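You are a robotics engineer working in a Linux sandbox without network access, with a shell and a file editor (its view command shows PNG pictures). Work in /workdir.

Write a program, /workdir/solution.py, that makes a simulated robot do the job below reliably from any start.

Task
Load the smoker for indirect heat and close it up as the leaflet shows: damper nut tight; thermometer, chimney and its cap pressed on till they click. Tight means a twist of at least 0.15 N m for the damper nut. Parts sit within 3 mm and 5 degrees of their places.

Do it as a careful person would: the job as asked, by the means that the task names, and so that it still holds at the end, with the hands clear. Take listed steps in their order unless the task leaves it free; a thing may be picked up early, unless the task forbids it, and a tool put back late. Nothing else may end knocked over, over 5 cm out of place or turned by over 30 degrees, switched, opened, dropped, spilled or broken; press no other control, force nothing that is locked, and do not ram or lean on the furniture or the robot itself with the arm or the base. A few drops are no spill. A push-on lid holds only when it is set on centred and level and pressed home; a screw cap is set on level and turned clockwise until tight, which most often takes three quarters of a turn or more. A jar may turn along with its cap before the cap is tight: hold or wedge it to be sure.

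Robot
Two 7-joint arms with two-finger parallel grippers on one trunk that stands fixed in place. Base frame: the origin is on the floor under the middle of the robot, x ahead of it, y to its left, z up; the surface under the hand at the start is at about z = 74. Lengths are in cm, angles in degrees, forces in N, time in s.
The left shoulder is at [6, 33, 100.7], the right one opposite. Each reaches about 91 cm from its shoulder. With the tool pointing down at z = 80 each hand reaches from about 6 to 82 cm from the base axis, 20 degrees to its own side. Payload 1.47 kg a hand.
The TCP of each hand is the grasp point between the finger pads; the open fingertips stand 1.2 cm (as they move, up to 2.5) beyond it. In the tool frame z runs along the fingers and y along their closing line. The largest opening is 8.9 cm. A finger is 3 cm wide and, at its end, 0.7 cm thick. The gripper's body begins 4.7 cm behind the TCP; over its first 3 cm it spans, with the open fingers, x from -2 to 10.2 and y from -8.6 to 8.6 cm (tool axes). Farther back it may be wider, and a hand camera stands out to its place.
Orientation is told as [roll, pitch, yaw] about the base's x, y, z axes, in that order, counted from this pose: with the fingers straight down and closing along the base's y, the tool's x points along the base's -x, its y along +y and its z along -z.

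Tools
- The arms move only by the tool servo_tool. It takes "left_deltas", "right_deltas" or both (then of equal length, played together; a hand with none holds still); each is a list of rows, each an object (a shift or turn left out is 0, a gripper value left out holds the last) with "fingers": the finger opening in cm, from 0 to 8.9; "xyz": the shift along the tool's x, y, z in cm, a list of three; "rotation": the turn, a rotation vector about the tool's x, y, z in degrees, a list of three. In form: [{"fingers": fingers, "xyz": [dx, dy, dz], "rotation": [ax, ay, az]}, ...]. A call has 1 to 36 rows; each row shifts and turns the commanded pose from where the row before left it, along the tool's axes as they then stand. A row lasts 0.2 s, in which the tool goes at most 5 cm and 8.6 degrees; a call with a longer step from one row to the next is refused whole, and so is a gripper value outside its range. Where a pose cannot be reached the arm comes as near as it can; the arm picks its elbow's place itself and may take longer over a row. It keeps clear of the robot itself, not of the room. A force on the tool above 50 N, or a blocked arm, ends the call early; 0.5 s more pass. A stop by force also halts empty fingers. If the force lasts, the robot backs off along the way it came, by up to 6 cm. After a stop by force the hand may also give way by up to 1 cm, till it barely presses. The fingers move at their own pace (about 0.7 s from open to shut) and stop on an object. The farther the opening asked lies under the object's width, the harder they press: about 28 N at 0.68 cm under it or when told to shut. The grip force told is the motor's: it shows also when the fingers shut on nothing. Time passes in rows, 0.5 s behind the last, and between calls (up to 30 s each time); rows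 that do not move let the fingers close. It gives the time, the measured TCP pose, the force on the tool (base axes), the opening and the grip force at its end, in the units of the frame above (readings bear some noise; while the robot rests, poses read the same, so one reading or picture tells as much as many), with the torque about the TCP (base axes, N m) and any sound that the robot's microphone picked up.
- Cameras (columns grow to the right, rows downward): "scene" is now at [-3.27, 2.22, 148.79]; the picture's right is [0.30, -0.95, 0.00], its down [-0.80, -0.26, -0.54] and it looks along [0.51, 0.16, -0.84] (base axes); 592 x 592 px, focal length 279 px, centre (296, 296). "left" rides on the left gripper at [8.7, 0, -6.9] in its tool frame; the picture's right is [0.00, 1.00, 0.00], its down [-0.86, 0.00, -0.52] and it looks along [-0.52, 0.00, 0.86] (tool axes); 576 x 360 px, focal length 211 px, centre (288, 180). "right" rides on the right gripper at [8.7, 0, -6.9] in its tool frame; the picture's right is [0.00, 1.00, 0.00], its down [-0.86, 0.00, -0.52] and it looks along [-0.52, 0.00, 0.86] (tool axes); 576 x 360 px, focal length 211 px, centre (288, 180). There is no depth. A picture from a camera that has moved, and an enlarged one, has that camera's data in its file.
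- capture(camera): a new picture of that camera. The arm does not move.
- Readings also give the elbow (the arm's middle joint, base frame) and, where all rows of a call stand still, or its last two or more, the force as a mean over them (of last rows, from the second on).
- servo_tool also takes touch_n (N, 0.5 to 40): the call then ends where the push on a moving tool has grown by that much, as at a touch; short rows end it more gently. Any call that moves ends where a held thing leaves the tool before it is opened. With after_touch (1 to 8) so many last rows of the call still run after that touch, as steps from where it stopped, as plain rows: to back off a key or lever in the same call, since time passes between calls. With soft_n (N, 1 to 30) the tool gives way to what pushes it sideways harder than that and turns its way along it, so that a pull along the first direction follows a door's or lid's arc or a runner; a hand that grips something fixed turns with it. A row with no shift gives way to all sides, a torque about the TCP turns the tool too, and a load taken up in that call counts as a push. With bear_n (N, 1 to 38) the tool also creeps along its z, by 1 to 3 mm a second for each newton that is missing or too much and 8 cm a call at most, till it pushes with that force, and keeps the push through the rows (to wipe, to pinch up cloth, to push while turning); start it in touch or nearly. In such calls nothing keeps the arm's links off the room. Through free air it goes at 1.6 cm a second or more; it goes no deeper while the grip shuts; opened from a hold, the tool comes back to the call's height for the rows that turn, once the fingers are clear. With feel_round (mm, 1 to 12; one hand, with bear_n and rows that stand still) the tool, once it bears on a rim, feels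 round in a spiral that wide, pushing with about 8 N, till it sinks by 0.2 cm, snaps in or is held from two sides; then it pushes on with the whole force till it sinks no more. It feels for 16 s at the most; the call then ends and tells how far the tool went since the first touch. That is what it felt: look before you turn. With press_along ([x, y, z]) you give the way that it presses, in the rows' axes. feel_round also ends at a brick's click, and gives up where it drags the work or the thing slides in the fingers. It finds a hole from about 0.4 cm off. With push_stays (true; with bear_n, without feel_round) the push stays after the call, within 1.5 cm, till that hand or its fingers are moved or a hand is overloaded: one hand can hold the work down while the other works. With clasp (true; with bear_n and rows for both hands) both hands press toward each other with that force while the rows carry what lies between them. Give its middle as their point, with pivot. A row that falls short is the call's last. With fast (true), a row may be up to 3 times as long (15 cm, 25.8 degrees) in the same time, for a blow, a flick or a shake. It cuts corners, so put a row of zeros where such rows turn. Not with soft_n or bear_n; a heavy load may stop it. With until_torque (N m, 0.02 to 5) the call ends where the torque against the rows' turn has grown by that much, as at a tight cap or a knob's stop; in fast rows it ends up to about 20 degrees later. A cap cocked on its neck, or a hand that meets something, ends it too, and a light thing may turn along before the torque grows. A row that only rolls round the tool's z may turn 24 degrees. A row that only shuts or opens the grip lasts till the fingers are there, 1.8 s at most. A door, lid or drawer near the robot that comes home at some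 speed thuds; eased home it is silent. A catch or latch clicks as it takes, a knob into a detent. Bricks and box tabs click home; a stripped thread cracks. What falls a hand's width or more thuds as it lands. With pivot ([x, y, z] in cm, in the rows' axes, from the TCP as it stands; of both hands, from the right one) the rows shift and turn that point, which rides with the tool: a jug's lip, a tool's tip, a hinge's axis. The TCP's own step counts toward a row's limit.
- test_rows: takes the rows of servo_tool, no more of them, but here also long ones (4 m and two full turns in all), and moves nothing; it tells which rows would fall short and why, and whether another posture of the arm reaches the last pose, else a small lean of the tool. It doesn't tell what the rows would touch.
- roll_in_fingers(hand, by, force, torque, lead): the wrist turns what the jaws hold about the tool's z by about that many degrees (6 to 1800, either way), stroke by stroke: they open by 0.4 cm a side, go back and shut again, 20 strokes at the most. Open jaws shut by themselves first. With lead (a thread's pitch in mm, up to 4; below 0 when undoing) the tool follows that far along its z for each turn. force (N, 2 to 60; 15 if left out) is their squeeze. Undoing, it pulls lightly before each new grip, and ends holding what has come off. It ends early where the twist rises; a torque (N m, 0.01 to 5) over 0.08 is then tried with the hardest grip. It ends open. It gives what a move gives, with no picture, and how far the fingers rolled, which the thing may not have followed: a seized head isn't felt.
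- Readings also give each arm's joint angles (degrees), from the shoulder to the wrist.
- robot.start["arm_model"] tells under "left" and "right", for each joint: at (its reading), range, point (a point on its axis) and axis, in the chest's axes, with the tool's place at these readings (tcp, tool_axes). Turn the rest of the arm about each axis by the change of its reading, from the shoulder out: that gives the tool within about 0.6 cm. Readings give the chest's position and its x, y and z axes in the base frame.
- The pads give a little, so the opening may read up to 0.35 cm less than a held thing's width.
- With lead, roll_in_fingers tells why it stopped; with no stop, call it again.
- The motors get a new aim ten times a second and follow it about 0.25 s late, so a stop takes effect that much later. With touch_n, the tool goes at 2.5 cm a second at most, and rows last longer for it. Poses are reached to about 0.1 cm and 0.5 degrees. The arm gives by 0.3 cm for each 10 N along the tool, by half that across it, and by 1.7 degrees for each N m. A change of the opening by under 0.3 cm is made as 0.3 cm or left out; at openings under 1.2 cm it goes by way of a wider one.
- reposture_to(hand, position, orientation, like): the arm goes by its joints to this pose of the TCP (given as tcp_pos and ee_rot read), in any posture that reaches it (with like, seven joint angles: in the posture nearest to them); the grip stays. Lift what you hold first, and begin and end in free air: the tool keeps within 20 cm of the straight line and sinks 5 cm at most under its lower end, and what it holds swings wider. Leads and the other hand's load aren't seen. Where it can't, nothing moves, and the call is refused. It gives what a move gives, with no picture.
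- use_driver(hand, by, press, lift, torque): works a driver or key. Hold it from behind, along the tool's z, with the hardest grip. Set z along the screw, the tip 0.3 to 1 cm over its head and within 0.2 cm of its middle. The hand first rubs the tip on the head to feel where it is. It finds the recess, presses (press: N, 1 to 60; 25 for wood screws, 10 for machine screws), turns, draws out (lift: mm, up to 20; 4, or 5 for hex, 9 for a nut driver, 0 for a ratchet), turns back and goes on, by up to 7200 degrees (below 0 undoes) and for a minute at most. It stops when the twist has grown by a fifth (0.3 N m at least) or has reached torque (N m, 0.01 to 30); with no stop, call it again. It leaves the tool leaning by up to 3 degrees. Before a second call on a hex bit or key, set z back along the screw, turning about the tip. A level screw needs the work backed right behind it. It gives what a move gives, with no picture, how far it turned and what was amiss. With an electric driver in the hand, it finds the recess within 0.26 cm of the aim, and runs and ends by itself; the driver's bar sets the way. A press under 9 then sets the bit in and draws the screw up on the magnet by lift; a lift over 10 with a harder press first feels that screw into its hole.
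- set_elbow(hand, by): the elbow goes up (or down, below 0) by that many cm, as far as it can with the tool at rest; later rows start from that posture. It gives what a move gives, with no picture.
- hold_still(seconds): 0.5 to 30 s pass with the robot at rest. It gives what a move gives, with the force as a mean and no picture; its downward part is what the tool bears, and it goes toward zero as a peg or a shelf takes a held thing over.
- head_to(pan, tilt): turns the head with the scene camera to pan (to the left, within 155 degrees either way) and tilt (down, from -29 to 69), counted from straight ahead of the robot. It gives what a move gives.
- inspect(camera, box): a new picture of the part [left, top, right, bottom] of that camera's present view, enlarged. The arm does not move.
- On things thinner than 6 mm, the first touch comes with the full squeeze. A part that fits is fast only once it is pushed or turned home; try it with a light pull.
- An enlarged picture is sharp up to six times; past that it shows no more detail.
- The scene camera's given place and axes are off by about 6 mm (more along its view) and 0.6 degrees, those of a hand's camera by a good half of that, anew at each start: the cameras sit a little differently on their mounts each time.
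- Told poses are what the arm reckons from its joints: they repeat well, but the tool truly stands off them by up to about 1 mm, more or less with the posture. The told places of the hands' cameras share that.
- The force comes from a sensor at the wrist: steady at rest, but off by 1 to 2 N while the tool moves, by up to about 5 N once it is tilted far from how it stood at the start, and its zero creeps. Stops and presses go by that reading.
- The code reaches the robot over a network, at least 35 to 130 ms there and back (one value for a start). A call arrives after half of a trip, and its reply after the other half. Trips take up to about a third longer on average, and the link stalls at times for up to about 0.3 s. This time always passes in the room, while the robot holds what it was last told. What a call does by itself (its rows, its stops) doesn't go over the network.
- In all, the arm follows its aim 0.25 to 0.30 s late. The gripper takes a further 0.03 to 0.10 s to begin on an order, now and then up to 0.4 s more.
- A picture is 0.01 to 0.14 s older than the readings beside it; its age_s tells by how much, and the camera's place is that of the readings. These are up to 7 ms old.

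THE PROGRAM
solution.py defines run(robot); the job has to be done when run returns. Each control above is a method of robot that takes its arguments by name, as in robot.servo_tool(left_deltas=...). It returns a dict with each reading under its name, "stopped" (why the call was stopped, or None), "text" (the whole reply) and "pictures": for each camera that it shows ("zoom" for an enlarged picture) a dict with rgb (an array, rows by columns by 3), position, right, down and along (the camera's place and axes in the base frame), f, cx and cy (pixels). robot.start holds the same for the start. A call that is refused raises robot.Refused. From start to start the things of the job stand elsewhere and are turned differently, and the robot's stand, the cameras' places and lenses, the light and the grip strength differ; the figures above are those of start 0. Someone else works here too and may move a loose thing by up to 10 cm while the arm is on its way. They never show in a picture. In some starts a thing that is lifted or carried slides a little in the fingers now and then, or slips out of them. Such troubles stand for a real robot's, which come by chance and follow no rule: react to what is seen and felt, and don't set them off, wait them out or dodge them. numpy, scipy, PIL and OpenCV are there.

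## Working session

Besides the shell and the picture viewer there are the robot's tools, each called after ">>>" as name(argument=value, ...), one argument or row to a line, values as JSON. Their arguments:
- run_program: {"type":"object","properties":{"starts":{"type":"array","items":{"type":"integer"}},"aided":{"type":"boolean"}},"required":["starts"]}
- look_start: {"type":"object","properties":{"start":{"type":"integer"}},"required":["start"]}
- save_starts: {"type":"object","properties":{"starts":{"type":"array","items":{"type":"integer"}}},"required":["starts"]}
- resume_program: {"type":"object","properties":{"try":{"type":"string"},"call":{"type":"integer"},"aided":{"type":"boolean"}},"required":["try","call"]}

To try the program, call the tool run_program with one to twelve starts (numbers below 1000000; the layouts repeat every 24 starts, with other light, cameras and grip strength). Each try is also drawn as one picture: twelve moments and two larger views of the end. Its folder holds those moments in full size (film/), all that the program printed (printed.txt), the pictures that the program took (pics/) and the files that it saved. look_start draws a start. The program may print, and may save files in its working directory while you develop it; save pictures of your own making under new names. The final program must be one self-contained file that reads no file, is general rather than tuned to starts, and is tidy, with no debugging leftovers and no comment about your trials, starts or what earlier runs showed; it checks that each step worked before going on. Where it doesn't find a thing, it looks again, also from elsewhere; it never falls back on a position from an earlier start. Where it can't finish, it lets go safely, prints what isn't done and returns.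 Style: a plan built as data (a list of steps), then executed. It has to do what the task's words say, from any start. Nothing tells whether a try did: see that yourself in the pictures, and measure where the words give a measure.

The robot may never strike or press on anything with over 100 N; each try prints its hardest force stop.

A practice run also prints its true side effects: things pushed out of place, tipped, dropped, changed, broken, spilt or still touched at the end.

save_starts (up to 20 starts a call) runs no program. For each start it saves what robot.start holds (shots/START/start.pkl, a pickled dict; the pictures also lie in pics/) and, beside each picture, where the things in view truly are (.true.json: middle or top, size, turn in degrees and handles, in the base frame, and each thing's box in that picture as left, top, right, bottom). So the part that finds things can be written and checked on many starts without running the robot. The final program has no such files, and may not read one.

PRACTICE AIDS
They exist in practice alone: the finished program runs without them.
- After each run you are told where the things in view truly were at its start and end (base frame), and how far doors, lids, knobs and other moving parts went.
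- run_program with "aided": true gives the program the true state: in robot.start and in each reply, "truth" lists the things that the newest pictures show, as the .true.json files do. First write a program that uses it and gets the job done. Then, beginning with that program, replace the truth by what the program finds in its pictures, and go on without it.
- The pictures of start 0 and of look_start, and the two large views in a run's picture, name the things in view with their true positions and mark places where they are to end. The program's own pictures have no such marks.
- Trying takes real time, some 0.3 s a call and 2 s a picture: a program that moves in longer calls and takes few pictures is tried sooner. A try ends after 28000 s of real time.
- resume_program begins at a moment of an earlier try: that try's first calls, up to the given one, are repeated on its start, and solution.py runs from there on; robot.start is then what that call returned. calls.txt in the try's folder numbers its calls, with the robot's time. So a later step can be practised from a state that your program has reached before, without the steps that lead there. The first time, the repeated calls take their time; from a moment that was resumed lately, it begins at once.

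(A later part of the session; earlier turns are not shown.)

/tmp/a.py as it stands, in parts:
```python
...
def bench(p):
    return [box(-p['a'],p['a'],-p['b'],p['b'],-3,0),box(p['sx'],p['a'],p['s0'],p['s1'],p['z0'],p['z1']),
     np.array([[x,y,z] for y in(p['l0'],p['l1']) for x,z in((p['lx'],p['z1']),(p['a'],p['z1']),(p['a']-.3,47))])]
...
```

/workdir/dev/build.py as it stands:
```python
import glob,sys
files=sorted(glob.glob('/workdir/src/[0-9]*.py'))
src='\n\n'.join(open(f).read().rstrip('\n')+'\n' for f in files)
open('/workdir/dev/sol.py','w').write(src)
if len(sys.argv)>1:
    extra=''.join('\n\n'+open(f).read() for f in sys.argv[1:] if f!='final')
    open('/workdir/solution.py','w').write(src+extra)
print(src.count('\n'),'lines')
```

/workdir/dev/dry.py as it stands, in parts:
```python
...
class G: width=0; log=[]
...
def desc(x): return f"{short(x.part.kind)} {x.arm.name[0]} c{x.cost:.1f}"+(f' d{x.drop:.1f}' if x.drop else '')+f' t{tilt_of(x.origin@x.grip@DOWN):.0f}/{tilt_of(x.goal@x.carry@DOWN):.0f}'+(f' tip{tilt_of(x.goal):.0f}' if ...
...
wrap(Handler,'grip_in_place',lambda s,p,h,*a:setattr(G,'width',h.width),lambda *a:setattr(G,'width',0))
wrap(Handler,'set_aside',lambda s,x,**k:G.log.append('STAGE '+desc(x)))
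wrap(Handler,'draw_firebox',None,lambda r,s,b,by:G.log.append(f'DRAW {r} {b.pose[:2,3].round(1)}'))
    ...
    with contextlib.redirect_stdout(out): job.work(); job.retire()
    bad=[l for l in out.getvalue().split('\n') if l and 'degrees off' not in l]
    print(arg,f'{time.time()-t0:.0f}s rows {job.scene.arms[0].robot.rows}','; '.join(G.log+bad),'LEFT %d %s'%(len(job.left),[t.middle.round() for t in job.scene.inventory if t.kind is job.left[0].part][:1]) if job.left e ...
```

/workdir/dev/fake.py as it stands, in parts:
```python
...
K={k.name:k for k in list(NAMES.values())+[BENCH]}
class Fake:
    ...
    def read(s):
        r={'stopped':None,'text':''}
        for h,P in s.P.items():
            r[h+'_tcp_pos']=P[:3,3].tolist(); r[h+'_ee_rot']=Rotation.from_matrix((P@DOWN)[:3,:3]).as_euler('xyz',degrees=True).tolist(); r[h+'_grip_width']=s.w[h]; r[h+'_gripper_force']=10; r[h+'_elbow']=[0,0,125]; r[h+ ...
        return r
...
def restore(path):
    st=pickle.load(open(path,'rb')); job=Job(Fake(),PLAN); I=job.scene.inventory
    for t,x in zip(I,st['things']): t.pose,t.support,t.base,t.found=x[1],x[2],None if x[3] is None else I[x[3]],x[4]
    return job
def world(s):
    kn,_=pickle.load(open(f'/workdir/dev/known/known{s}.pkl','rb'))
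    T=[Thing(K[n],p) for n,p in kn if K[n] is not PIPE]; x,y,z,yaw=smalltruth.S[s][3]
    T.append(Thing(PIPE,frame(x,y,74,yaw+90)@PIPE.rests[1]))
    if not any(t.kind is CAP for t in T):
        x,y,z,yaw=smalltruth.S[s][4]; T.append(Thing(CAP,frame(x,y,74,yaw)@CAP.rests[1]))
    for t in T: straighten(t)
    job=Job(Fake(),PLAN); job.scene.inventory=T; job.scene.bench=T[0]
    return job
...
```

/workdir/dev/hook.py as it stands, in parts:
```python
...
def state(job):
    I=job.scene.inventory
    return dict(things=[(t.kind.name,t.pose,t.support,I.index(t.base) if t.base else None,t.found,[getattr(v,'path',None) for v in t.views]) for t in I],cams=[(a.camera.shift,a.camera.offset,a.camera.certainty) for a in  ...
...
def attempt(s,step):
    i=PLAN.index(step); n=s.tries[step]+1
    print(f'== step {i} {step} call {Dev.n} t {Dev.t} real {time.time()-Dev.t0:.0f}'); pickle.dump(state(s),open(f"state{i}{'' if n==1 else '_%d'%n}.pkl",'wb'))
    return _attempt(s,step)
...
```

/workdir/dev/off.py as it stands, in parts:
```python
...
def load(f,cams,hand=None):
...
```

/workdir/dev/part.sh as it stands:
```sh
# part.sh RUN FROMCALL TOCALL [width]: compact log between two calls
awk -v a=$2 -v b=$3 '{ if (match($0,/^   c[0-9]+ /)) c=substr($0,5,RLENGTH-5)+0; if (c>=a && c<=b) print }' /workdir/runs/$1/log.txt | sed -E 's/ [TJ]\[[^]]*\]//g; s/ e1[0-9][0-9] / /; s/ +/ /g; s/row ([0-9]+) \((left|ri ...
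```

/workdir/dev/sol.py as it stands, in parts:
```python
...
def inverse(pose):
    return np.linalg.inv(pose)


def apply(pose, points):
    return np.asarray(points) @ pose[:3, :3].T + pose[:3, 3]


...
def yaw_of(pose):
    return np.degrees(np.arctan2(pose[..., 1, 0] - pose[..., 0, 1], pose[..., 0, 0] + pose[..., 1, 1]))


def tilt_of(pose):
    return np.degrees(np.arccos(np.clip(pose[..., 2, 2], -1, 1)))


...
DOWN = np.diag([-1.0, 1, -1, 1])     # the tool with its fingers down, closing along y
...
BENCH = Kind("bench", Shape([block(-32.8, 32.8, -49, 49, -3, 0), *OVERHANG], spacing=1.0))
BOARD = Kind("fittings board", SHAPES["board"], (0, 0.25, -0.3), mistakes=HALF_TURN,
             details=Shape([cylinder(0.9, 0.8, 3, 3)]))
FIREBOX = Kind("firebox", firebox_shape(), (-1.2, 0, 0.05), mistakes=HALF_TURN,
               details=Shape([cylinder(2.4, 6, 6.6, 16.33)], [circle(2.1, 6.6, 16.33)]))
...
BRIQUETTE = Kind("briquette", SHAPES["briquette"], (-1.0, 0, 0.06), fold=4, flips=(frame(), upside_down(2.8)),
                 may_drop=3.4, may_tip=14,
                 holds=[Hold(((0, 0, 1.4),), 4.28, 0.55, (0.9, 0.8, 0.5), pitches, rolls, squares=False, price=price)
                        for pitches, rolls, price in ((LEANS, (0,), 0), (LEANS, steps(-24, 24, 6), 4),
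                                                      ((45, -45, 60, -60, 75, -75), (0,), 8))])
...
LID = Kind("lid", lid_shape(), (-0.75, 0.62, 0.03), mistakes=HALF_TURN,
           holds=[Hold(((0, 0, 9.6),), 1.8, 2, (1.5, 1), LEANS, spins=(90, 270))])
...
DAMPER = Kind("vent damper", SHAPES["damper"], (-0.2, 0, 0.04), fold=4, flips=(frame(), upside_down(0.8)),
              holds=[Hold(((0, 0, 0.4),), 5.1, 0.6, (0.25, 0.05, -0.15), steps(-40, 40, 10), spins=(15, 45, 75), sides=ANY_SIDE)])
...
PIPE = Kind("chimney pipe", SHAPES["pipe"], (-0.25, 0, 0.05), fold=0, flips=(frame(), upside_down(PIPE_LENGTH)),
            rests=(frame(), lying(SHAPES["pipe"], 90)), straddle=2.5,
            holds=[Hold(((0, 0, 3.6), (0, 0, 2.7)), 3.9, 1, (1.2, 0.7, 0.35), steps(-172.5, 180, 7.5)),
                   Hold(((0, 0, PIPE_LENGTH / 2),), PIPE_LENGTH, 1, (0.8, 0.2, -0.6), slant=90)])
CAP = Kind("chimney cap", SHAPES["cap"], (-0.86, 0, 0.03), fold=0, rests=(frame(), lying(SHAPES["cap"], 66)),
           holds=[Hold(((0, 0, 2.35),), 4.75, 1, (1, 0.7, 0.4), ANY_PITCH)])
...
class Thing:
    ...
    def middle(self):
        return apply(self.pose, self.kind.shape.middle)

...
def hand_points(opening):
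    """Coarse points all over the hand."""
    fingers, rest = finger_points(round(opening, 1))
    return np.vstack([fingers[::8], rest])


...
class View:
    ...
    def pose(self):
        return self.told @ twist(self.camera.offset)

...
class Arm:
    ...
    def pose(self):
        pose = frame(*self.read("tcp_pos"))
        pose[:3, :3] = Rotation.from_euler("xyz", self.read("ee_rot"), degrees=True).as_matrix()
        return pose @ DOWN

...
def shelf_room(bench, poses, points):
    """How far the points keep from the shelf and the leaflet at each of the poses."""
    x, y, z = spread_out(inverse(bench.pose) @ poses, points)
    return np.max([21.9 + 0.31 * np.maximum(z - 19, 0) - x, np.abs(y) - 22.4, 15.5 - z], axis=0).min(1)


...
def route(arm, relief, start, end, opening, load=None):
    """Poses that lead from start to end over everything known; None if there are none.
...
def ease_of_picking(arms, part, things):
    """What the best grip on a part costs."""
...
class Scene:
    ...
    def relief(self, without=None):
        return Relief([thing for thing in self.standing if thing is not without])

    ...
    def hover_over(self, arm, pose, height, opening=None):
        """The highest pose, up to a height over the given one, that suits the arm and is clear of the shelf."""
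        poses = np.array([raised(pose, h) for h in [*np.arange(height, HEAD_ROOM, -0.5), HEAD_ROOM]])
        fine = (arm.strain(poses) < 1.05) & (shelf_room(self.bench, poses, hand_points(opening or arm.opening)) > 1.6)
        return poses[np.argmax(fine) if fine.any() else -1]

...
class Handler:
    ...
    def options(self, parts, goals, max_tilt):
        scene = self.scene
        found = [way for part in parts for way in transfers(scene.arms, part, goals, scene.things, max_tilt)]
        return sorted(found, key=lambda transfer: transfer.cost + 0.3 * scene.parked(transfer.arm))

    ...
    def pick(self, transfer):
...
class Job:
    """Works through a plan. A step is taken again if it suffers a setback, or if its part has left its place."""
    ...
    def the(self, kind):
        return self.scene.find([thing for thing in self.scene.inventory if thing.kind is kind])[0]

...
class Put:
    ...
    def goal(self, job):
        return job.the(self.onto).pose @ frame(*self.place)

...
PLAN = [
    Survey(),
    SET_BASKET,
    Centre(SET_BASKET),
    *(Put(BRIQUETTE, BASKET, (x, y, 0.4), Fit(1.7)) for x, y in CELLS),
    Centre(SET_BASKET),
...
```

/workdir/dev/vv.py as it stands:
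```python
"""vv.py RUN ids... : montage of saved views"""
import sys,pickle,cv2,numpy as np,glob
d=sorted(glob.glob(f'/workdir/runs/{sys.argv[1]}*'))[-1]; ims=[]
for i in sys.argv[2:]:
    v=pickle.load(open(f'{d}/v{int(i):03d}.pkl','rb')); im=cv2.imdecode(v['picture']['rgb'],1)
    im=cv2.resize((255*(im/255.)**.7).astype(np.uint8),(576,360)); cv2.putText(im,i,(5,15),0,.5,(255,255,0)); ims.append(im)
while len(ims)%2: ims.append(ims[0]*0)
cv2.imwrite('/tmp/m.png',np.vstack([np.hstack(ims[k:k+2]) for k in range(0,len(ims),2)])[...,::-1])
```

```bash
cd /workdir; sh dev/part.sh 028_start16 585 645 200 | grep -v "^   c"; grep -n "damper" runs/028_start16/log.txt | head -8 | cut -c1-400
```

```text
 c585 784s l 4 p[53.0,10.36,89.08] r[0.1,0.2,-175.5] F[-0.5,0.2,0.4] w6.12 g0.1 
 c586 786s l 4 p[53.05,10.41,95.13] r[0.1,0.2,-175.5] F[-0.6,-0.2,0.5] w6.12 g0.0 
 refit v169 brisket s0.62 n1 at[53.04 10.34 86.27] yaw -85.2 tilt 0.0 d[0.05 0.01 0. ] | truth d[ 0.04 -0.06 -0.03] yaw 95.0 tilt 0
The brisket is 0.07 cm and 0.8 degrees off its place.
 TRUE offset brisket [-0.04 0.06 0.03] yaw 1 tilt 0
== step 18 bring the vent damper within reach call 587 t 785.7 real 1189
== step 19 bring the damper nut within reach call 587 t 785.7 real 1189
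== step 20 bring the thermometer within reach call 587 t 785.7 real 1189
== step 21 bring the chimney pipe within reach call 587 t 785.7 real 1189
== step 22 bring the chimney cap within reach call 587 t 785.7 real 1189
== step 23 put the lid in its place call 587 t 785.7 real 1189
 c589 792s l 22 p[61.63,49.3,98.56] r[-0.1,1.2,179.8] F[-0.4,-0.2,0.5] w8.87 g0.0 
 c592 795s l 14 p[56.67,38.91,96.78] r[0.2,-10.6,100.0] F[-0.3,0.0,0.4] w8.87 g0.1 
 refit v170,171 lid s0.80 n6 at[54.79 49.4 79.15] yaw -96.4 tilt 0.0 d[ 0.01 -0. -0. ] | truth d[ 0.09 0. -0.05] yaw -96.0 tilt 0
 choose 0.1s lid [54.79 49.4 79.15] yaw -96 tilt 0 sup 0.80 left cost 0.03 open 3.6 drop 0.00 tilts 0/0/0 tip[0. 0. 8.1] to [52.46 17.54 85.5 ]
 c597 800s l 16 p[54.77,49.42,91.75] r[0.0,0.0,173.7] F[-0.5,-0.1,0.8] w3.57 g0.1 
 refit v172 lid s0.86 n6 at[54.79 49.4 79.15] yaw -96.4 tilt 0.0 d[-0. -0. -0.] | truth d[ 0.09 -0. -0.05] yaw -96.0 tilt 0
 c599 802s l 8 {'touch_n': 4} p[54.78,49.42,88.59] r[0.0,0.0,173.7] F[-0.6,-0.1,0.8] w3.57 g0.1 
 c600 804s l 4 {'touch_n': 4} p[54.74,49.45,87.13] r[0.0,0.0,173.7] F[-0.2,0.1,0.3] w3.57 g0.0 
 refit v173 lid s0.85 n6 at[54.79 49.4 79.15] yaw -96.3 tilt 0.0 d[ 0. 0. -0.] | truth d[ 0.09 0. -0.05] yaw -96.0 tilt 0
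 c602 806s l 7 {'touch_n': 4} p[54.86,49.4,84.64] r[-0.1,0.0,173.7] F[-0.6,0.0,0.4] w3.57 g0.1 
 c603 807s l 2 p[54.86,49.41,84.65] r[-0.1,0.0,173.7] F[-1.0,0.6,0.8] w1.8 g27.8 
 c605 808s l 3 p[54.87,49.36,85.67] r[-0.1,0.0,173.7] F[-0.3,0.2,-5.4] w1.8 g28.4 
 c606 810s l 3 p[54.81,49.39,88.62] r[-0.1,0.0,173.7] F[-0.8,0.3,-5.6] w1.8 g27.9 
 load v175 lid at[-0.07 0. 5.5 ] s0.86 | true[-0.17 0.02 5.43] tilt 0 (est 0)
 c609 814s l 20 p[52.45,17.48,101.1] r[0.0,0.1,-176.3] F[-0.5,0.3,-5.6] w1.8 g27.7 
 load v176 lid at[-0.07 0. 5.5 ] s0.86 | true[-0.17 -0.03 5.51] tilt 0 (est 0)
 c611 815s l 2 p[52.54,17.52,101.07] r[0.0,0.1,-176.3] F[-0.3,-0.1,-5.5] w1.8 g28.4 
 c612 818s l 5 {'touch_n': 3} p[52.53,17.51,99.2] r[0.0,0.1,-175.8] F[-0.4,0.0,-5.4] w1.8 g27.9 
 c613 819s l 4 {'touch_n': 3} p[52.57,17.56,97.71] r[0.0,0.1,-175.8] F[-0.7,0.2,-5.4] w1.8 g28.2 
 load v177 lid at[-0.07 0. 5.5 ] s0.91 | true[-0.21 -0.08 5.53] tilt 0 (est 0)
 c615 822s l 12 {'touch_n': 3} p[52.55,17.56,96.15] r[0.0,0.0,-176.3] F[-0.7,0.2,-5.2] w1.8 g27.8 row 12: TOUCH 
 c616 824s l 2 p[52.54,17.6,96.06] r[0.0,0.0,-176.3] F[-0.5,0.3,0.9] w2.31 g0.0 
 c617 826s l 4 p[52.53,17.59,98.07] r[0.0,0.0,-176.3] F[-0.5,0.0,0.4] w2.35 g0.1 
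 c618 827s l 4 p[52.53,17.6,104.13] r[0.0,0.1,-176.3] F[-0.4,-0.1,0.5] w2.35 g0.1 
 refit v178 lid s0.88 n1 at[52.48 17.56 90.65] yaw -86.3 tilt 0.0 d[0. 0. 0.] | truth d[ 0.08 -0.04 -0.05] yaw -86.0 tilt 0
The lid is 0.03 cm and 0.4 degrees off its place.
 TRUE offset lid [-0.07 -0.03 0. ] yaw 0 tilt 0
== step 24 put the vent damper in its place call 619 t 827.2 real 1250
 c621 832s l 15 p[64.96,7.41,93.92] r[-0.2,30.9,-180.0] F[-0.3,-0.1,0.5] w8.87 g0.1 
 c624 836s l 20 p[63.73,-1.42,91.51] r[-0.1,-10.6,60.1] F[-0.7,0.2,0.7] w8.87 g0.0 
 c627 840s l 15 p[69.94,6.57,94.4] r[0.0,16.2,140.0] F[-0.8,0.0,0.8] w8.87 g0.1 
 freely v[179, 180, 181] 1.5s vent damper [68.85 7.38 74.4 ] yaw 78 tilt 0 sup 0.69 | truth d[ 0.05 -0.02 -0. ] yaw -102.0 tilt 0
 choose 0.2s vent damper [68.85 7.38 74.4 ] yaw 78 tilt 0 sup 0.69 None
 choose 0.3s vent damper [68.85 7.38 74.4 ] yaw 78 tilt 0 sup 0.69 None
 choose 0.3s vent damper [68.85 7.38 74.4 ] yaw 78 tilt 0 sup 0.69 None
 choose 0.3s vent damper [68.85 7.38 74.4 ] yaw 78 tilt 0 sup 0.69 None
 choose 0.3s vent damper [68.85 7.38 74.4 ] yaw 78 tilt 0 sup 0.69 None
 choose 0.3s vent damper [68.85 7.38 74.4 ] yaw 78 tilt 0 sup 0.69 None
 choose 0.3s vent damper [68.85 7.38 74.4 ] yaw 78 tilt 0 sup 0.69 None
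Trying to put the vent damper in its place: there is no way to grip the vent damper.
== step 24 put the vent damper in its place call 628 t 839.9 real 1272
 c630 849s l 15 p[53.61,16.47,111.24] r[0.0,16.2,139.9] F[-0.3,0.1,0.6] w8.87 g0.1 
 c633 853s l 15 p[47.08,8.37,108.29] r[0.1,-11.0,60.2] F[-0.2,-0.2,0.6] w8.87 g0.1 
 refit v182,183 lid s0.81 n3 at[52.47 17.54 90.65] yaw -86.3 tilt 0.0 d[-0.01 -0.02 -0. ] | truth d[ 0.07 -0.06 -0.05] yaw -86.0 tilt 0
 c636 857s l 16 p[69.96,6.44,94.3] r[0.2,16.3,139.8] F[-0.7,-0.2,0.9] w8.87 g0.1 
 c639 861s l 15 p[63.69,-1.56,91.61] r[-0.1,-10.9,60.2] F[-0.6,0.2,0.8] w8.87 g0.0 
 c642 866s l 20 p[64.97,7.44,94.0] r[0.0,31.1,-179.9] F[-0.4,0.0,0.7] w8.87 g0.1 
 freely v[184, 185, 186] 1.5s vent damper [68.84 7.39 74.4 ] yaw 78 tilt 0 sup 0.67 | truth d[ 0.04 -0.01 0. ] yaw -102.0 tilt 0
 choose 0.2s vent damper [68.84 7.39 74.4 ] yaw 78 tilt 0 sup 0.67 None
 choose 0.3s vent damper [68.84 7.39 74.4 ] yaw 78 tilt 0 sup 0.67 None
 choose 0.3s vent damper [68.84 7.39 74.4 ] yaw 78 tilt 0 sup 0.67 None
 choose 0.3s vent damper [68.84 7.39 74.4 ] yaw 78 tilt 0 sup 0.67 None
 choose 0.3s vent damper [68.84 7.39 74.4 ] yaw 78 tilt 0 sup 0.67 None
 choose 0.3s vent damper [68.84 7.39 74.4 ] yaw 78 tilt 0 sup 0.67 None
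 choose 0.3s vent damper [68.84 7.39 74.4 ] yaw 78 tilt 0 sup 0.67 None
Trying to put the vent damper in its place: there is no way to grip the vent damper.
== step 24 put the vent damper in its place call 643 t 865.8 real 1310
 c645 875s l 16 p[44.73,29.84,102.6] r[-0.2,31.2,94.8] F[-0.6,0.0,0.9] w8.87 g0.1 
18:  search 4 least 0.43 5.6s: thermometer [71.07 11.07 75.55] yaw 0 tilt 0 sup 0.55; vent damper [68.85  7.44 74.4 ] yaw 78 tilt 0 sup 0.56; chimney pipe [72.82 32.58 75.95] yaw -73 tilt 90 sup 0.55; damper nut [ 76.88 -21.12  74.8 ] yaw -2 tilt 0 sup 0.73
36:  fit v10,16,12,8,9 vent damper sup 0.69 at[68.86  7.41 74.4 ] yaw 77.9 tilt 0.0 d[ 0.01 -0.03  0.  ] r[-0.  0. -0.] | truth d[0.06 0.01 0.  ] yaw -102.0 tilt 0
37:  fit v12,10,11,9,5 damper nut sup 0.76 at[ 76.78 -21.14  74.8 ] yaw -3.7 tilt 0.0 d[-0.1  -0.01 -0.  ] r[ 0.   0.  -1.2]
533:== step 18 bring the vent damper within reach call 587 t 785.7 real 1189
534:== step 19 bring the damper nut within reach call 587 t 785.7 real 1189
566:== step 24 put the vent damper in its place call 619 t 827.2 real 1250
570:  freely v[179, 180, 181] 1.5s vent damper [68.85  7.38 74.4 ] yaw 78 tilt 0 sup 0.69  | truth d[ 0.05 -0.02 -0.  ] yaw -102.0 tilt 0
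571:  choose 0.2s vent damper [68.85  7.38 74.4 ] yaw 78 tilt 0 sup 0.69 None
```

```bash
cd /workdir/dev; cat > /tmp/t1.py <<'EOF'
import sys; sys.path.insert(0,'/workdir/dev')
from fake import *
job=restore('/workdir/runs/028_start16/state24_2.pkl'); sc=job.scene; h=job.handler
print([(t.kind.name,t.middle.round(1),round(tilt_of(t.pose))) for t in sc.things if t.kind.small and t.kind is not BRIQUETTE or t.kind in (BENCH,BOARD,LID)], sc.bench.pose[:3,3], yaw_of(sc.bench.pose))
part=job.the(DAMPER); step=PLAN[24]
print(ease_of_picking(sc.arms,part,sc.things))
O=h.options([part],[step.goal(job)],35); print(len(O))
for x in O[:12]:
    arm=x.arm; pick=x.origin@x.grip; place=x.goal@x.carry
    ap,al=(sc.hover_over(arm,p,7,x.opening) for p in (pick,place))
    there=route(arm,sc.relief(),arm.pose,ap,min(arm.opening,x.opening))
    onward=route(arm,sc.relief(part),ap,al,x.hold.width,apply(inverse(x.carry),part.kind.shape.surface))
    print(arm.name,round(x.cost,2),'tilt',round(tilt_of(pick@DOWN)),'yaw',round(yaw_of(pick@DOWN)),pick[:3,3],ap[2,3].round(1),'room',shelf_room(sc.bench,np.array([pick,ap]),hand_points(x.opening)),x.opening,there is not None,onward is not None)
EOF
python /tmp/t1.py; python vv.py 028_start16 179 180 181 >/dev/null
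```

```text
[('bench', array([56.7, 17.1, 96. ]), 0), ('fittings board', array([ 64.7, -16.7,  75.5]), 0), ('grease cup', array([53.7,  1.2, 80.5]), 0), ('lid', array([52.5, 17.6, 90.7]), 0), ('vent damper', array([68.8,  7.4, 74.4]), 0), ('damper nut', array([ 76.8, -21.1,  74.8]), 0), ('thermometer', array([71.1, 11. , 75.6]), 0), ('chimney pipe', array([72.7, 32.7, 75.9]), 90), ('chimney cap', array([67.4, -8.6, 76.6]), 0)] [56.75 17.1  74.  ] -0.0023658609760083705
4.956096869852659
2
left 6.62 tilt 10 yaw -147 [68.43  7.11 76.75] 79.2 room [2.09 0.93] 6.8999999999999995 False False
left 7.96 tilt 10 yaw -147 [68.46  7.13 76.94] 79.4 room [2.06 0.9 ] 6.8999999999999995 False False
```

View /workdir/runs/028_start16/film.png

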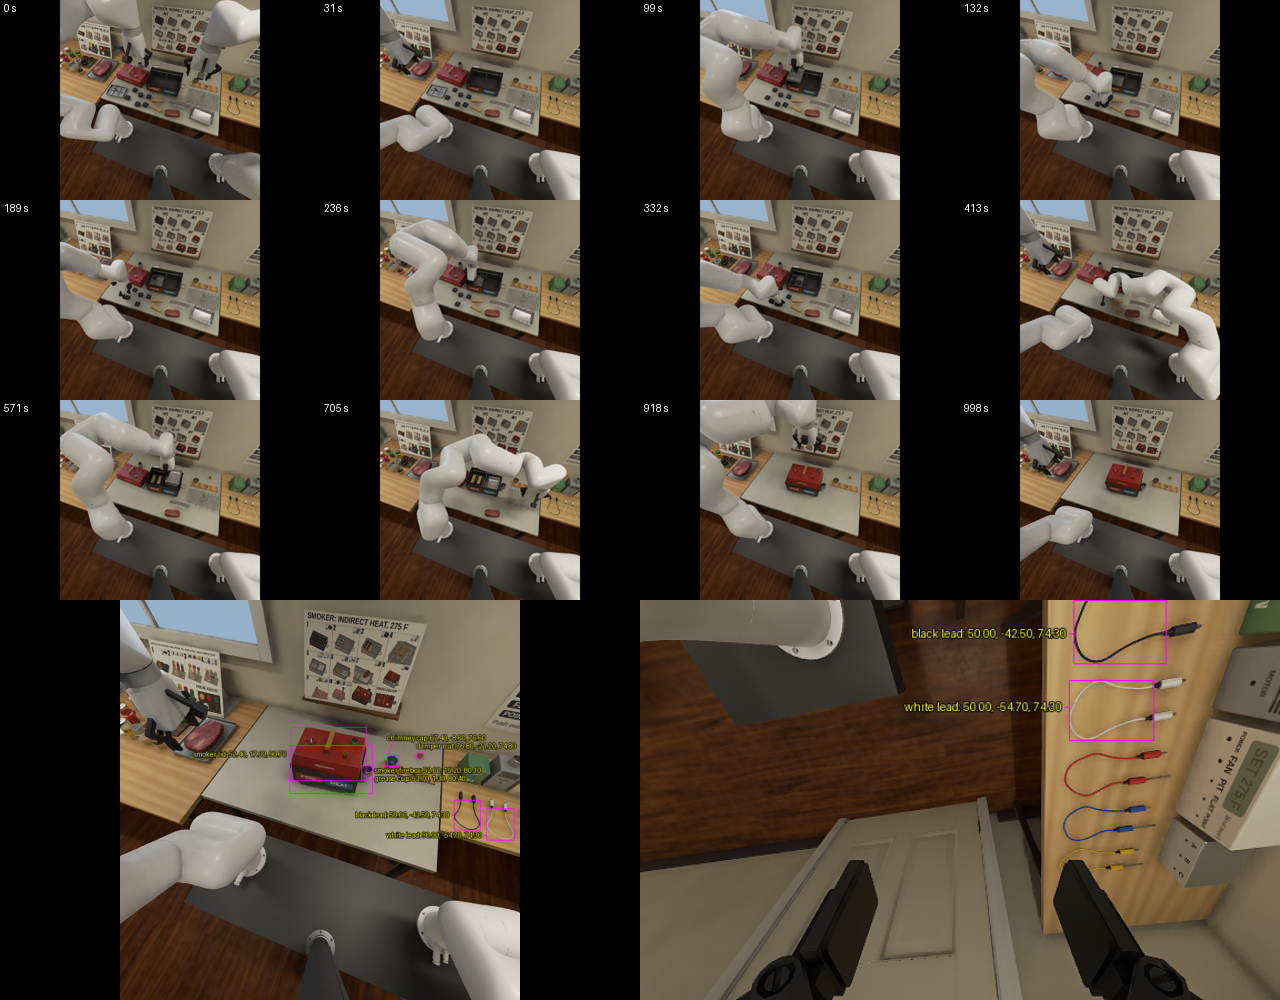

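```bash
cd /workdir/dev; cat > e7.py <<'EOF'
def experiment(robot):
    job=Job(robot,PLAN); job.attempt(PLAN[0]); pickle.dump(state(job),open('state1.pkl','wb'))
    print([t.kind.name for t in job.scene.inventory if not t.found])
EOF
python build.py hook.py e7.py; ls ../runs/027_start36/state1.pkl ../runs/028*/state1.pkl
```

```text
2484 lines
../runs/027_start36/state1.pkl
../runs/028_start14/state1.pkl
../runs/028_start15/state1.pkl
../runs/028_start16/state1.pkl
../runs/028_start17/state1.pkl
```

>>> run_program(
  starts=[18,19,20,21,22,23],
  aided=true,
)

```text
start 18: the program ran to its end; ended at 104 s after 48 calls; force stops 0; side effects: none; picture: runs/029_start18/film.png
truly, at the start (base frame, cm): smoker firebox middle [55.5, 5.6, 80.1], turned -90.0 degrees; charcoal basket middle [39.4, 45.2, 77.0], turned -5.0 degrees; charcoal briquette middle [35.1, 32.1, 75.4], turned -96.0 degrees; charcoal briquette middle [36.0, 22.8, 75.4], turned -94.0 degrees; charcoal briquette middle [33.0, 16.4, 75.4], turned -93.0 degrees; charcoal briquette middle [44.5, 30.5, 75.4], turned -89.0 degrees; charcoal briquette middle [42.1, 23.9, 75.4], turned -85.0 degrees; charcoal briquette middle [40.9, 15.1, 75.4], turned -79.0 degrees; hickory stick middle [34.4, 4.6, 75.2], turned 4.0 degrees; hickory stick middle [41.6, 3.3, 75.2], turned 18.0 degrees; heat baffle middle [41.6, -12.1, 77.2], turned -3.0 degrees; drip pan middle [37.0, -29.7, 76.1], turned 0.0 degrees; cooking grate middle [55.3, -26.8, 75.9], turned -90.0 degrees; peppered brisket piece middle [33.9, -11.1, 76.0], turned 0.0 degrees; smoker lid middle [59.0, 38.6, 79.2], turned -93.0 degrees; grease cup middle [78.1, 38.8, 76.2], turned -43.0 degrees
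truly, at the end (base frame, cm): smoker firebox middle [55.5, 5.6, 80.1], turned -90.0 degrees; charcoal basket middle [39.4, 45.2, 77.0], turned -5.0 degrees; charcoal briquette middle [35.1, 32.1, 75.4], turned -96.0 degrees; charcoal briquette middle [36.0, 22.8, 75.4], turned -94.0 degrees; charcoal briquette middle [33.0, 16.4, 75.4], turned -93.0 degrees; charcoal briquette middle [44.5, 30.5, 75.4], turned -89.0 degrees; charcoal briquette middle [42.1, 23.9, 75.4], turned -85.0 degrees; charcoal briquette middle [40.9, 15.1, 75.4], turned -79.0 degrees; hickory stick middle [34.4, 4.6, 75.2], turned 4.0 degrees; hickory stick middle [41.6, 3.3, 75.2], turned 18.0 degrees; heat baffle middle [41.6, -12.1, 77.2], turned -3.0 degrees; drip pan middle [37.0, -29.7, 76.1], turned 0.0 degrees; cooking grate middle [55.3, -26.8, 75.9], turned -90.0 degrees; peppered brisket piece middle [33.9, -11.1, 76.0], turned 0.0 degrees; smoker lid middle [59.0, 38.6, 79.2], turned -93.0 degrees; vent damper middle [73.4, -2.0, 74.4], turned -21.0 degrees

start 19: the program ran to its end; ended at 39 s after 32 calls; force stops 0; side effects: none; picture: runs/029_start19/film.png
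truly, at the start (base frame, cm): smoker firebox middle [63.7, 0.9, 80.1], turned -7.0 degrees; charcoal basket middle [31.9, 39.3, 77.0], turned -8.0 degrees; charcoal briquette middle [29.2, 23.4, 75.4], turned 29.0 degrees; charcoal briquette middle [28.3, 15.2, 75.4], turned -68.0 degrees; charcoal briquette middle [41.3, 1.5, 75.4], turned -75.0 degrees; charcoal briquette middle [37.3, 26.3, 75.4], turned -179.0 degrees; charcoal briquette middle [36.3, 19.6, 75.4], turned -79.0 degrees; charcoal briquette middle [36.6, 11.7, 75.4], turned -101.0 degrees; hickory stick middle [28.6, 0.6, 75.2], turned -14.0 degrees; hickory stick middle [35.5, 2.1, 75.2], turned 2.0 degrees; heat baffle middle [36.2, -14.9, 77.2], turned -1.0 degrees; drip pan middle [32.7, -33.8, 76.1], turned 9.0 degrees; cooking grate middle [50.4, -28.0, 75.9], turned 88.0 degrees; peppered brisket piece middle [28.9, -14.8, 76.0], turned 174.0 degrees; smoker lid middle [51.0, 33.8, 79.2], turned -90.0 degrees; vent damper middle [79.0, -32.5, 74.4], turned 36.0 degrees
truly, at the end (base frame, cm): smoker firebox middle [63.7, 0.9, 80.1], turned -7.0 degrees; charcoal basket middle [31.9, 39.3, 77.0], turned -8.0 degrees; charcoal briquette middle [29.2, 23.4, 75.4], turned 29.0 degrees; charcoal briquette middle [28.3, 15.2, 75.4], turned -68.0 degrees; charcoal briquette middle [41.3, 1.5, 75.4], turned -75.0 degrees; charcoal briquette middle [37.3, 26.3, 75.4], turned -179.0 degrees; charcoal briquette middle [36.3, 19.6, 75.4], turned -79.0 degrees; charcoal briquette middle [36.6, 11.7, 75.4], turned -101.0 degrees; hickory stick middle [28.6, 0.6, 75.2], turned -14.0 degrees; hickory stick middle [35.5, 2.1, 75.2], turned 2.0 degrees; heat baffle middle [36.2, -14.9, 77.2], turned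 -1.0 degrees; drip pan middle [32.7, -33.8, 76.1], turned 9.0 degrees; cooking grate middle [50.4, -28.0, 75.9], turned 88.0 degrees; peppered brisket piece middle [28.9, -14.8, 76.0], turned 174.0 degrees; smoker lid middle [51.0, 33.8, 79.2], turned -90.0 degrees; vent damper middle [79.0, -32.5, 74.4], turned 36.0 degrees

start 20: the program ran to its end; ended at 41 s after 32 calls; force stops 0; side effects: none; picture: runs/029_start20/film.png
truly, at the start (base frame, cm): smoker firebox middle [56.6, 0.0, 80.1], turned -89.0 degrees; charcoal basket middle [38.3, 46.7, 77.0], turned -3.0 degrees; charcoal briquette middle [35.1, 30.6, 75.4], turned -68.0 degrees; charcoal briquette middle [34.9, 21.8, 75.4], turned 173.0 degrees; charcoal briquette middle [42.3, 12.3, 75.4], turned -18.0 degrees; charcoal briquette middle [42.5, 29.3, 75.4], turned -81.0 degrees; charcoal briquette middle [42.0, 19.6, 75.4], turned -79.0 degrees; hickory stick middle [35.4, 3.3, 75.2], turned 0.0 degrees; hickory stick middle [43.2, 1.5, 75.2], turned -2.0 degrees; heat baffle middle [43.4, -13.3, 77.2], turned 3.0 degrees; drip pan middle [37.1, -35.2, 76.1], turned 8.0 degrees; cooking grate middle [55.3, -31.8, 75.9], turned -90.0 degrees; peppered brisket piece middle [34.8, -16.6, 76.0], turned -17.0 degrees; smoker lid middle [56.0, 33.8, 79.2], turned -90.0 degrees; vent damper middle [74.0, -20.6, 74.9], turned -54.0 degrees; grease cup middle [81.3, 39.5, 76.2], turned -34.0 degrees
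truly, at the end (base frame, cm): smoker firebox middle [56.6, 0.0, 80.1], turned -89.0 degrees; charcoal basket middle [38.3, 46.7, 77.0], turned -3.0 degrees; charcoal briquette middle [35.1, 30.6, 75.4], turned -68.0 degrees; charcoal briquette middle [34.9, 21.8, 75.4], turned 173.0 degrees; charcoal briquette middle [42.3, 12.3, 75.4], turned -18.0 degrees; charcoal briquette middle [42.5, 29.3, 75.4], turned -81.0 degrees; charcoal briquette middle [42.0, 19.6, 75.4], turned -79.0 degrees; charcoal briquette middle [75.2, 0.4, 75.4], turned -142.0 degrees; hickory stick middle [35.4, 3.3, 75.2], turned 0.0 degrees; hickory stick middle [43.2, 1.5, 75.2], turned -2.0 degrees; heat baffle middle [43.4, -13.3, 77.2], turned 3.0 degrees; drip pan middle [37.1, -35.2, 76.1], turned 8.0 degrees; cooking grate middle [55.3, -31.8, 75.9], turned -90.0 degrees; peppered brisket piece middle [34.8, -16.6, 76.0], turned -17.0 degrees; smoker lid middle [56.0, 33.8, 79.2], turned -90.0 degrees; vent damper middle [74.0, -20.6, 74.9], turned -54.0 degrees

start 21: the program ran to its end; ended at 39 s after 32 calls; force stops 0; side effects: none; picture: runs/029_start21/film.png
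truly, at the start (base frame, cm): smoker firebox middle [50.5, 0.6, 80.1], turned -90.0 degrees; charcoal basket middle [32.3, 40.6, 77.0], turned 4.0 degrees; charcoal briquette middle [28.8, 26.4, 75.4], turned -102.0 degrees; charcoal briquette middle [28.6, 19.8, 75.4], turned -96.0 degrees; charcoal briquette middle [29.4, 6.4, 75.4], turned -61.0 degrees; charcoal briquette middle [38.7, 25.7, 75.4], turned -107.0 degrees; charcoal briquette middle [37.1, 18.9, 75.4], turned -85.0 degrees; charcoal briquette middle [36.0, 10.6, 75.4], turned -91.0 degrees; hickory stick middle [27.8, -5.4, 75.2], turned -168.0 degrees; hickory stick middle [35.5, 0.6, 75.2], turned 7.0 degrees; heat baffle middle [37.0, -15.9, 77.2], turned 2.0 degrees; drip pan middle [32.0, -34.7, 76.1], turned 1.0 degrees; cooking grate middle [50.1, -31.8, 75.9], turned -90.0 degrees; peppered brisket piece middle [29.2, -18.8, 76.0], turned 8.0 degrees; smoker lid middle [54.0, 34.4, 79.2], turned -80.0 degrees; vent damper middle [74.7, -5.7, 74.4], turned 75.0 degrees
truly, at the end (base frame, cm): smoker firebox middle [50.5, 0.6, 80.1], turned -90.0 degrees; charcoal basket middle [32.3, 40.6, 77.0], turned 4.0 degrees; charcoal briquette middle [28.8, 26.4, 75.4], turned -102.0 degrees; charcoal briquette middle [28.6, 19.8, 75.4], turned -96.0 degrees; charcoal briquette middle [29.4, 6.4, 75.4], turned -61.0 degrees; charcoal briquette middle [38.7, 25.7, 75.4], turned -107.0 degrees; charcoal briquette middle [37.1, 18.9, 75.4], turned -85.0 degrees; charcoal briquette middle [36.0, 10.6, 75.4], turned -91.0 degrees; hickory stick middle [27.8, -5.4, 75.2], turned -168.0 degrees; hickory stick middle [35.5, 0.6, 75.2], turned 7.0 degrees; heat baffle middle [37.0, -15.9, 77.2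], turned 2.0 degrees; drip pan middle [32.0, -34.7, 76.1], turned 1.0 degrees; cooking grate middle [50.1, -31.8, 75.9], turned -90.0 degrees; peppered brisket piece middle [29.2, -18.8, 76.0], turned 8.0 degrees; smoker lid middle [54.0, 34.4, 79.2], turned -80.0 degrees; vent damper middle [74.7, -5.7, 74.4], turned 75.0 degrees

start 22: the program ran to its end; ended at 89 s after 42 calls; force stops 0; side effects: none; picture: runs/029_start22/film.png
truly, at the start (base frame, cm): smoker firebox middle [50.9, 0.0, 80.1], turned -89.0 degrees; charcoal basket middle [31.8, 39.4, 77.0], turned -3.0 degrees; charcoal briquette middle [29.8, 25.8, 75.4], turned -81.0 degrees; charcoal briquette middle [28.0, 19.5, 75.4], turned -91.0 degrees; charcoal briquette middle [27.7, 11.8, 75.4], turned 178.0 degrees; charcoal briquette middle [37.5, 26.0, 75.4], turned -98.0 degrees; charcoal briquette middle [34.2, 18.0, 75.4], turned -91.0 degrees; charcoal briquette middle [36.5, 10.1, 75.4], turned -91.0 degrees; hickory stick middle [32.8, 3.2, 75.2], turned 118.0 degrees; heat baffle middle [37.3, -14.8, 77.2], turned 0.0 degrees; drip pan middle [32.9, -32.8, 76.1], turned 5.0 degrees; cooking grate middle [50.4, -31.5, 75.9], turned -92.0 degrees; peppered brisket piece middle [31.1, -15.6, 76.0], turned 0.0 degrees; smoker lid middle [51.1, 32.5, 79.2], turned -90.0 degrees; vent damper middle [82.5, -31.1, 74.4], turned -127.0 degrees; grease cup middle [66.8, 40.5, 76.2], turned -49.0 degrees
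truly, at the end (base frame, cm): smoker firebox middle [50.9, 0.0, 80.1], turned -89.0 degrees; charcoal basket middle [31.8, 39.4, 77.0], turned -3.0 degrees; charcoal briquette middle [29.8, 25.8, 75.4], turned -81.0 degrees; charcoal briquette middle [28.0, 19.5, 75.4], turned -91.0 degrees; charcoal briquette middle [27.7, 11.8, 75.4], turned 178.0 degrees; charcoal briquette middle [37.5, 26.0, 75.4], turned -98.0 degrees; charcoal briquette middle [34.2, 18.0, 75.4], turned -91.0 degrees; charcoal briquette middle [36.5, 10.1, 75.4], turned -91.0 degrees; hickory stick middle [32.8, 3.2, 75.2], turned 118.0 degrees; hickory stick middle [67.2, 9.0, 75.2], turned -70.0 degrees; heat baffle middle [37.3, -14.8, 77.2], turned 0.0 degrees; drip pan middle [32.9, -32.8, 76.1], turned 5.0 degrees; cooking grate middle [50.4, -31.5, 75.9], turned -92.0 degrees; peppered brisket piece middle [31.1, -15.6, 76.0], turned 0.0 degrees; smoker lid middle [51.1, 32.5, 79.2], turned -90.0 degrees; vent damper middle [82.5, -31.1, 74.4], turned -127.0 degrees

start 23: the program ran to its end; ended at 40 s after 32 calls; force stops 0; side effects: none; picture: runs/029_start23/film.png
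truly, at the start (base frame, cm): smoker firebox middle [47.7, 17.7, 80.1], turned -87.0 degrees; charcoal basket middle [27.9, 55.1, 77.0], turned -6.0 degrees; charcoal briquette middle [23.5, 40.5, 75.4], turned 155.0 degrees; charcoal briquette middle [23.3, 32.6, 75.4], turned -88.0 degrees; charcoal briquette middle [25.5, 26.5, 75.4], turned -83.0 degrees; charcoal briquette middle [31.0, 40.7, 75.4], turned -92.0 degrees; charcoal briquette middle [32.7, 34.2, 75.4], turned -63.0 degrees; charcoal briquette middle [32.6, 26.0, 75.4], turned -80.0 degrees; hickory stick middle [22.4, 13.0, 75.2], turned -1.0 degrees; hickory stick middle [30.7, 15.6, 75.2], turned 6.0 degrees; heat baffle middle [31.0, -0.8, 77.2], turned 4.0 degrees; drip pan middle [27.9, -19.3, 76.1], turned 6.0 degrees; cooking grate middle [45.0, -15.4, 75.9], turned -88.0 degrees; peppered brisket piece middle [24.6, -2.6, 76.0], turned 0.0 degrees; smoker lid middle [46.4, 56.6, 79.2], turned -86.0 degrees; vent damper middle [77.0, -7.9, 74.4], turned 149.0 degrees
truly, at the end (base frame, cm): smoker firebox middle [47.7, 17.7, 80.1], turned -87.0 degrees; charcoal basket middle [27.9, 55.1, 77.0], turned -6.0 degrees; charcoal briquette middle [23.5, 40.5, 75.4], turned 155.0 degrees; charcoal briquette middle [23.3, 32.6, 75.4], turned -88.0 degrees; charcoal briquette middle [25.5, 26.5, 75.4], turned -83.0 degrees; charcoal briquette middle [31.0, 40.7, 75.4], turned -92.0 degrees; charcoal briquette middle [32.7, 34.2, 75.4], turned -63.0 degrees; charcoal briquette middle [32.6, 26.0, 75.4], turned -80.0 degrees; hickory stick middle [22.4, 13.0, 75.2], turned -1.0 degrees; hickory stick middle [30.7, 15.6, 75.2], turned 6.0 degrees; heat baffle middle [31.0, -0.8, 77.2],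 turned 4.0 degrees; drip pan middle [27.9, -19.3, 76.1], turned 6.0 degrees; cooking grate middle [45.0, -15.4, 75.9], turned -88.0 degrees; peppered brisket piece middle [24.6, -2.6, 76.0], turned 0.0 degrees; smoker lid middle [46.4, 56.6, 79.2], turned -86.0 degrees; vent damper middle [77.0, -7.9, 74.4], turned 149.0 degrees
```

```bash
cd /workdir; for s in 18 19 20 21 22 23; do echo "## $s"; grep -v "^   c\|^  fit\|search\|refit" runs/029_start$s/log.txt | cut -c1-330; done; cat > /tmp/t2.py <<'EOF'
import sys; sys.path.insert(0,'/workdir/dev')
from fake import *
import glob
for s in range(12,24):
    p=glob.glob(f'/workdir/runs/02[789]_start{s+24 if s<14 else s}/state1.pkl')[0]
    st=pickle.load(open(p,'rb')); T=[Thing(K[x[0]],x[1],x[2],found=x[4]) for x in st['things']]
    print(s,'bench',T[0].pose[:2,3].round(),'; '.join(f"{t.kind.name.split()[-1][:5]} {t.middle.round().astype(int)} t{tilt_of(t.pose):.0f} s{t.support:.2f}{'' if t.found else ' MISSING'}" for t in T[1:] if t.kind.small and t.kind is not BRIQUETTE or t.kind is FIREBOX or t.support<.55 or not t.found))
EOF
python /tmp/t2.py
```

```text
## 18
== step 0 find the parts call 0 t 0 real 0
  hunt v[1, 2, 3, 4, 5, 6, 7, 8, 9, 10, 11, 12, 13, 14, 15, 16] 9.5s: heat baffle [ 41.6  -12.23  77.15] yaw -3 tilt 0 sup 0.64; heat baffle [ 41.6  -12.22  77.18] yaw -3 tilt 0 sup 0.63; heat baffle [ 42.1  -12.29  77.06] yaw -4 tilt 10 sup 0.54; heat baffle [ 42.1  -12.3   77.05] yaw -3 tilt 10 sup 0.53; heat baffle [46.89 42.
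  hunt v[1, 2, 3, 4, 5, 6, 7, 8, 9, 10, 11, 12, 13, 14, 15, 16] 5.3s: chimney pipe [74.54 31.14 75.94] yaw -177 tilt 90 sup 0.56; chimney pipe [74.54 31.14 75.94] yaw 4 tilt 90 sup 0.56; chimney pipe [74.54 31.14 75.94] yaw -177 tilt 90 sup 0.56; chimney pipe [74.54 31.14 75.94] yaw 3 tilt 90 sup 0.56; chimney pipe [74.54 31.14 
  freely v[19, 20, 21] 2.3s chimney pipe [74.69 31.12 75.95] yaw -177 tilt 90 sup 0.68 
[]
END calls 48 t 104.2 real 219
## 19
== step 0 find the parts call 0 t 0 real 0
[]
END calls 32 t 38.6 real 125
## 20
== step 0 find the parts call 0 t 0 real 0
[]
END calls 32 t 40.7 real 106
## 21
== step 0 find the parts call 0 t 0 real 0
[]
END calls 32 t 38.8 real 120
## 22
== step 0 find the parts call 0 t 0 real 0
  hunt v[1, 2, 3, 4, 5, 6, 7, 8, 9, 10, 11, 12, 13, 14, 15, 16] 5.3s: chimney pipe [71.11 18.69 75.93] yaw 17 tilt 89 sup 0.57; chimney pipe [71.11 18.69 75.93] yaw -149 tilt 91 sup 0.57; chimney pipe [71.11 18.69 75.93] yaw 29 tilt 89 sup 0.57; chimney pipe [71.11 18.69 75.93] yaw -161 tilt 91 sup 0.57; chimney pipe [ 35.78 -36
  freely v[17, 18, 19] 2.1s chimney pipe [71.19 18.76 75.95] yaw 24 tilt 90 sup 0.69 
[]
END calls 42 t 88.8 real 165
## 23
== step 0 find the parts call 0 t 0 real 0
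[]
END calls 32 t 39.5 real 116
12 bench [62.  7.] fireb [57  7 81] t0 s0.58; cup [77 19 76] t0 s0.58; dampe [ 75 -17  74] t0 s0.42; nut [ 77 -24  75] t0 s0.75; therm [73 -5 76] t0 s0.54; pipe [74 49 76] t90 s0.54; cap [ 87 -22  76] t0 s0.75
13 bench [52.  7.] fireb [48  6 81] t0 s0.56; cup [67 36 76] t0 s0.51; dampe [ 67 -35  74] t0 s0.70; nut [63 16 75] t0 s0.70; therm [71 -4 76] t0 s0.51; pipe [77 41 76] t90 s0.54; cap [ 70 -17  76] t0 s0.75
14 bench [67. 12.] fireb [68 10 81] t0 s0.68; cup [78 56 76] t0 s0.61; dampe [83  2 74] t0 s0.74; nut [ 74 -23  76] t0 s0.67; therm [ 85 -27  76] t0 s0.59; pipe [82 48 76] t90 s0.63; cap [ 74 -35  76] t2 s0.58
15 bench [52.  7.] fireb [46  6 81] t0 s0.58; cup [60 10 76] t0 s0.58; dampe [68  8 74] t0 s0.67; nut [ 59 -37  76] t0 s0.70; therm [ 67 -27  76] t0 s0.55; pipe [67 24 76] t90 s0.68; cap [ 62 -17  77] t0 s0.68
16 bench [57. 17.] fireb [53 15 81] t0 s0.60; cup [70 49 76] t0 s0.58; dampe [69  7 74] t0 s0.69; nut [ 77 -21  75] t0 s0.76; therm [71 11 76] t0 s0.57; pipe [73 33 76] t90 s0.58; cap [67 -9 77] t0 s0.72
17 bench [56. 17.] fireb [51 15 81] t0 s0.58; cup [66 36 76] t0 s0.60; dampe [ 77 -29  74] t0 s0.62; nut [71 10 75] t0 s0.72; therm [67 -3 76] t0 s0.52; pipe [67 24 76] t90 s0.41; cap [ 73 -12  76] t0 s0.78
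18 bench [62.  7.] fireb [55  6 81] t0 s0.59; cup [78 39 76] t0 s0.57; dampe [73 -2 74] t0 s0.64; nut [72 12 75] t0 s0.62; therm [ 69 -34  76] t0 s0.57; pipe [75 31 76] t90 s0.68; cap [ 87 -28  76] t0 s0.73
19 bench [56.  2.] fireb [64  1 81] t0 s0.57; cup [67 28 76] t0 s0.49; dampe [ 79 -33  74] t0 s0.64; nut [ 77 -17  75] t0 s0.70; therm [ 66 -18  75] t49 s0.59; pipe [69 20 76] t90 s0.55; cap [ 66 -31  77] t0 s0.71
20 bench [61.  2.] fireb [57  0 81] t0 s0.56; cup [81 39 76] t0 s0.52; dampe [ 74 -20  75] t11 s0.56; nut [ 67 -24  76] t0 s0.59; therm [ 72 -10  76] t0 s0.47; pipe [72 12 76] t90 s0.47; cap [ 82 -33  76] t0 s0.74
21 bench [56.  2.] fireb [50  1 81] t0 s0.57; cup [80 36 76] t0 s0.55; dampe [75 -6 74] t0 s0.69; nut [64 -8 75] t0 s0.73; therm [ 74 -31  76] t0 s0.57; pipe [64  4 76] t90 s0.54; cap [ 75 -39  76] t0 s0.78
22 bench [57.  2.] fireb [51  0 81] t0 s0.57; cup [67 40 76] t0 s0.62; dampe [ 83 -31  74] t0 s0.64; nut [71  0 75] t0 s0.73; therm [ 67 -14  76] t0 s0.59; pipe [71 19 76] t90 s0.69; cap [ 74 -17  76] t0 s0.75
23 bench [52. 17.] fireb [48 18 81] t0 s0.60; cup [68 21 76] t0 s0.56; dampe [77 -8 74] t0 s0.55; nut [66 13 75] t0 s0.63; therm [66 -1 76] t0 s0.51; pipe [68 56 76] t90 s0.68; cap [ 76 -24  76] t0 s0.69
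```

```bash
cd /workdir/dev; python - <<'EOF'
import pickle,glob
for s in range(12,24):
    p=glob.glob(f'/workdir/runs/02[789]_start{s+24 if s<14 else s}/state1.pkl')[0]
    st=pickle.load(open(p,'rb')); pickle.dump([(x[0],x[1]) for x in st['things']],open(f'known/world{s}.pkl','wb'))
s=open('fake.py').read()
s=s.replace('''def world(s):
''','''def world(s):
    if s>=12:
        T=[Thing(K[n],p) for n,p in pickle.load(open(f'/workdir/dev/known/world{s}.pkl','rb'))]
        job=Job(Fake(),PLAN); job.scene.inventory=T; job.scene.bench=T[0]
        return job
''')
open('fake.py','w').write(s)
s=open('dry.py').read()
s=s.replace("""if l and 'degrees off' not in l]""","""if l and 'degrees off' not in l and 'cap stood' not in l and 'upside down' not in l]""")
s=s.replace("lambda s,x,**k:G.log.append('STAGE '+desc(x))","lambda s,x,**k:(x.cost>4.6 or x.part.kind not in(CAP,PIPE)) and G.log.append('STAGE '+desc(x))")
open('dry.py','w').write(s)
EOF
cat > dry.sh <<'EOF'
# dry.sh [seed] [layouts]
cd /workdir; python dev/build.py >/dev/null; cd dev; export OMP_NUM_THREADS=1; S=${1:+:$1}; L=${2:-$(seq 0 23)}
for l in $L; do echo $l$S; done | xargs -P2 -n1 python dry.py 2>&1 | sort -n
EOF
sh dry.sh "" "$(seq 12 23)" | cut -c1-600
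```

```text
12 27s rows 4749 reach pipe o2.5 t10; reach cap o0.0 t10 
13 30s rows 4881  
14 20s rows 2785 DRAW True [63.6 12.4]; Trying to put the vent damper in its place: there is no way to grip the vent damper.; Trying to put the vent damper in its place: there is no way to grip the vent damper. LEFT 10 [array([83.,  2., 74.])]
15 33s rows 4738 STAGE dampe l c3.8 t20/20 
16 24s rows 2494 Trying to put the vent damper in its place: there is no way to grip the vent damper.; Trying to put the vent damper in its place: there is no way to grip the vent damper. LEFT 10 [array([69.,  7., 74.])]
17 32s rows 4742 stick l c10.2 t31/10; pipe l c10.4 t27/67; STAGE pipe l c10.4 t27/67 
18 31s rows 4904 pipe l c7.6 t40/52 tip180; STAGE pipe l c7.6 t40/52 tip180; reach pipe o2.5 t10; reach cap o0.0 t10 
19 17s rows 2311 DRAW True [57.   1.1]; cup l c7.5 d0.2 t15/15; STAGE cup l c7.5 t15/15; cup l c7.5 d0.2 t15/15; STAGE cup l c7.5 t15/15; Trying to put the grease cup in its place: there is no way for the left arm.; Trying to put the grease cup in its place: there is no way for the left arm. LEFT 19 [array([67., 28., 76.])]
20 28s rows 4975 stick l c10.0 t30/0; DRAW True [52.2  2.4] 
21 29s rows 5014 DRAW True [46.2  2.9]; dampe r c7.6 t20/20 
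22 29s rows 4919 stick l c8.3 d0.6 t20/20 
23 29s rows 5362 dampe r c9.5 t30/30; STAGE pipe l c5.1 t22/68 tip180 
```

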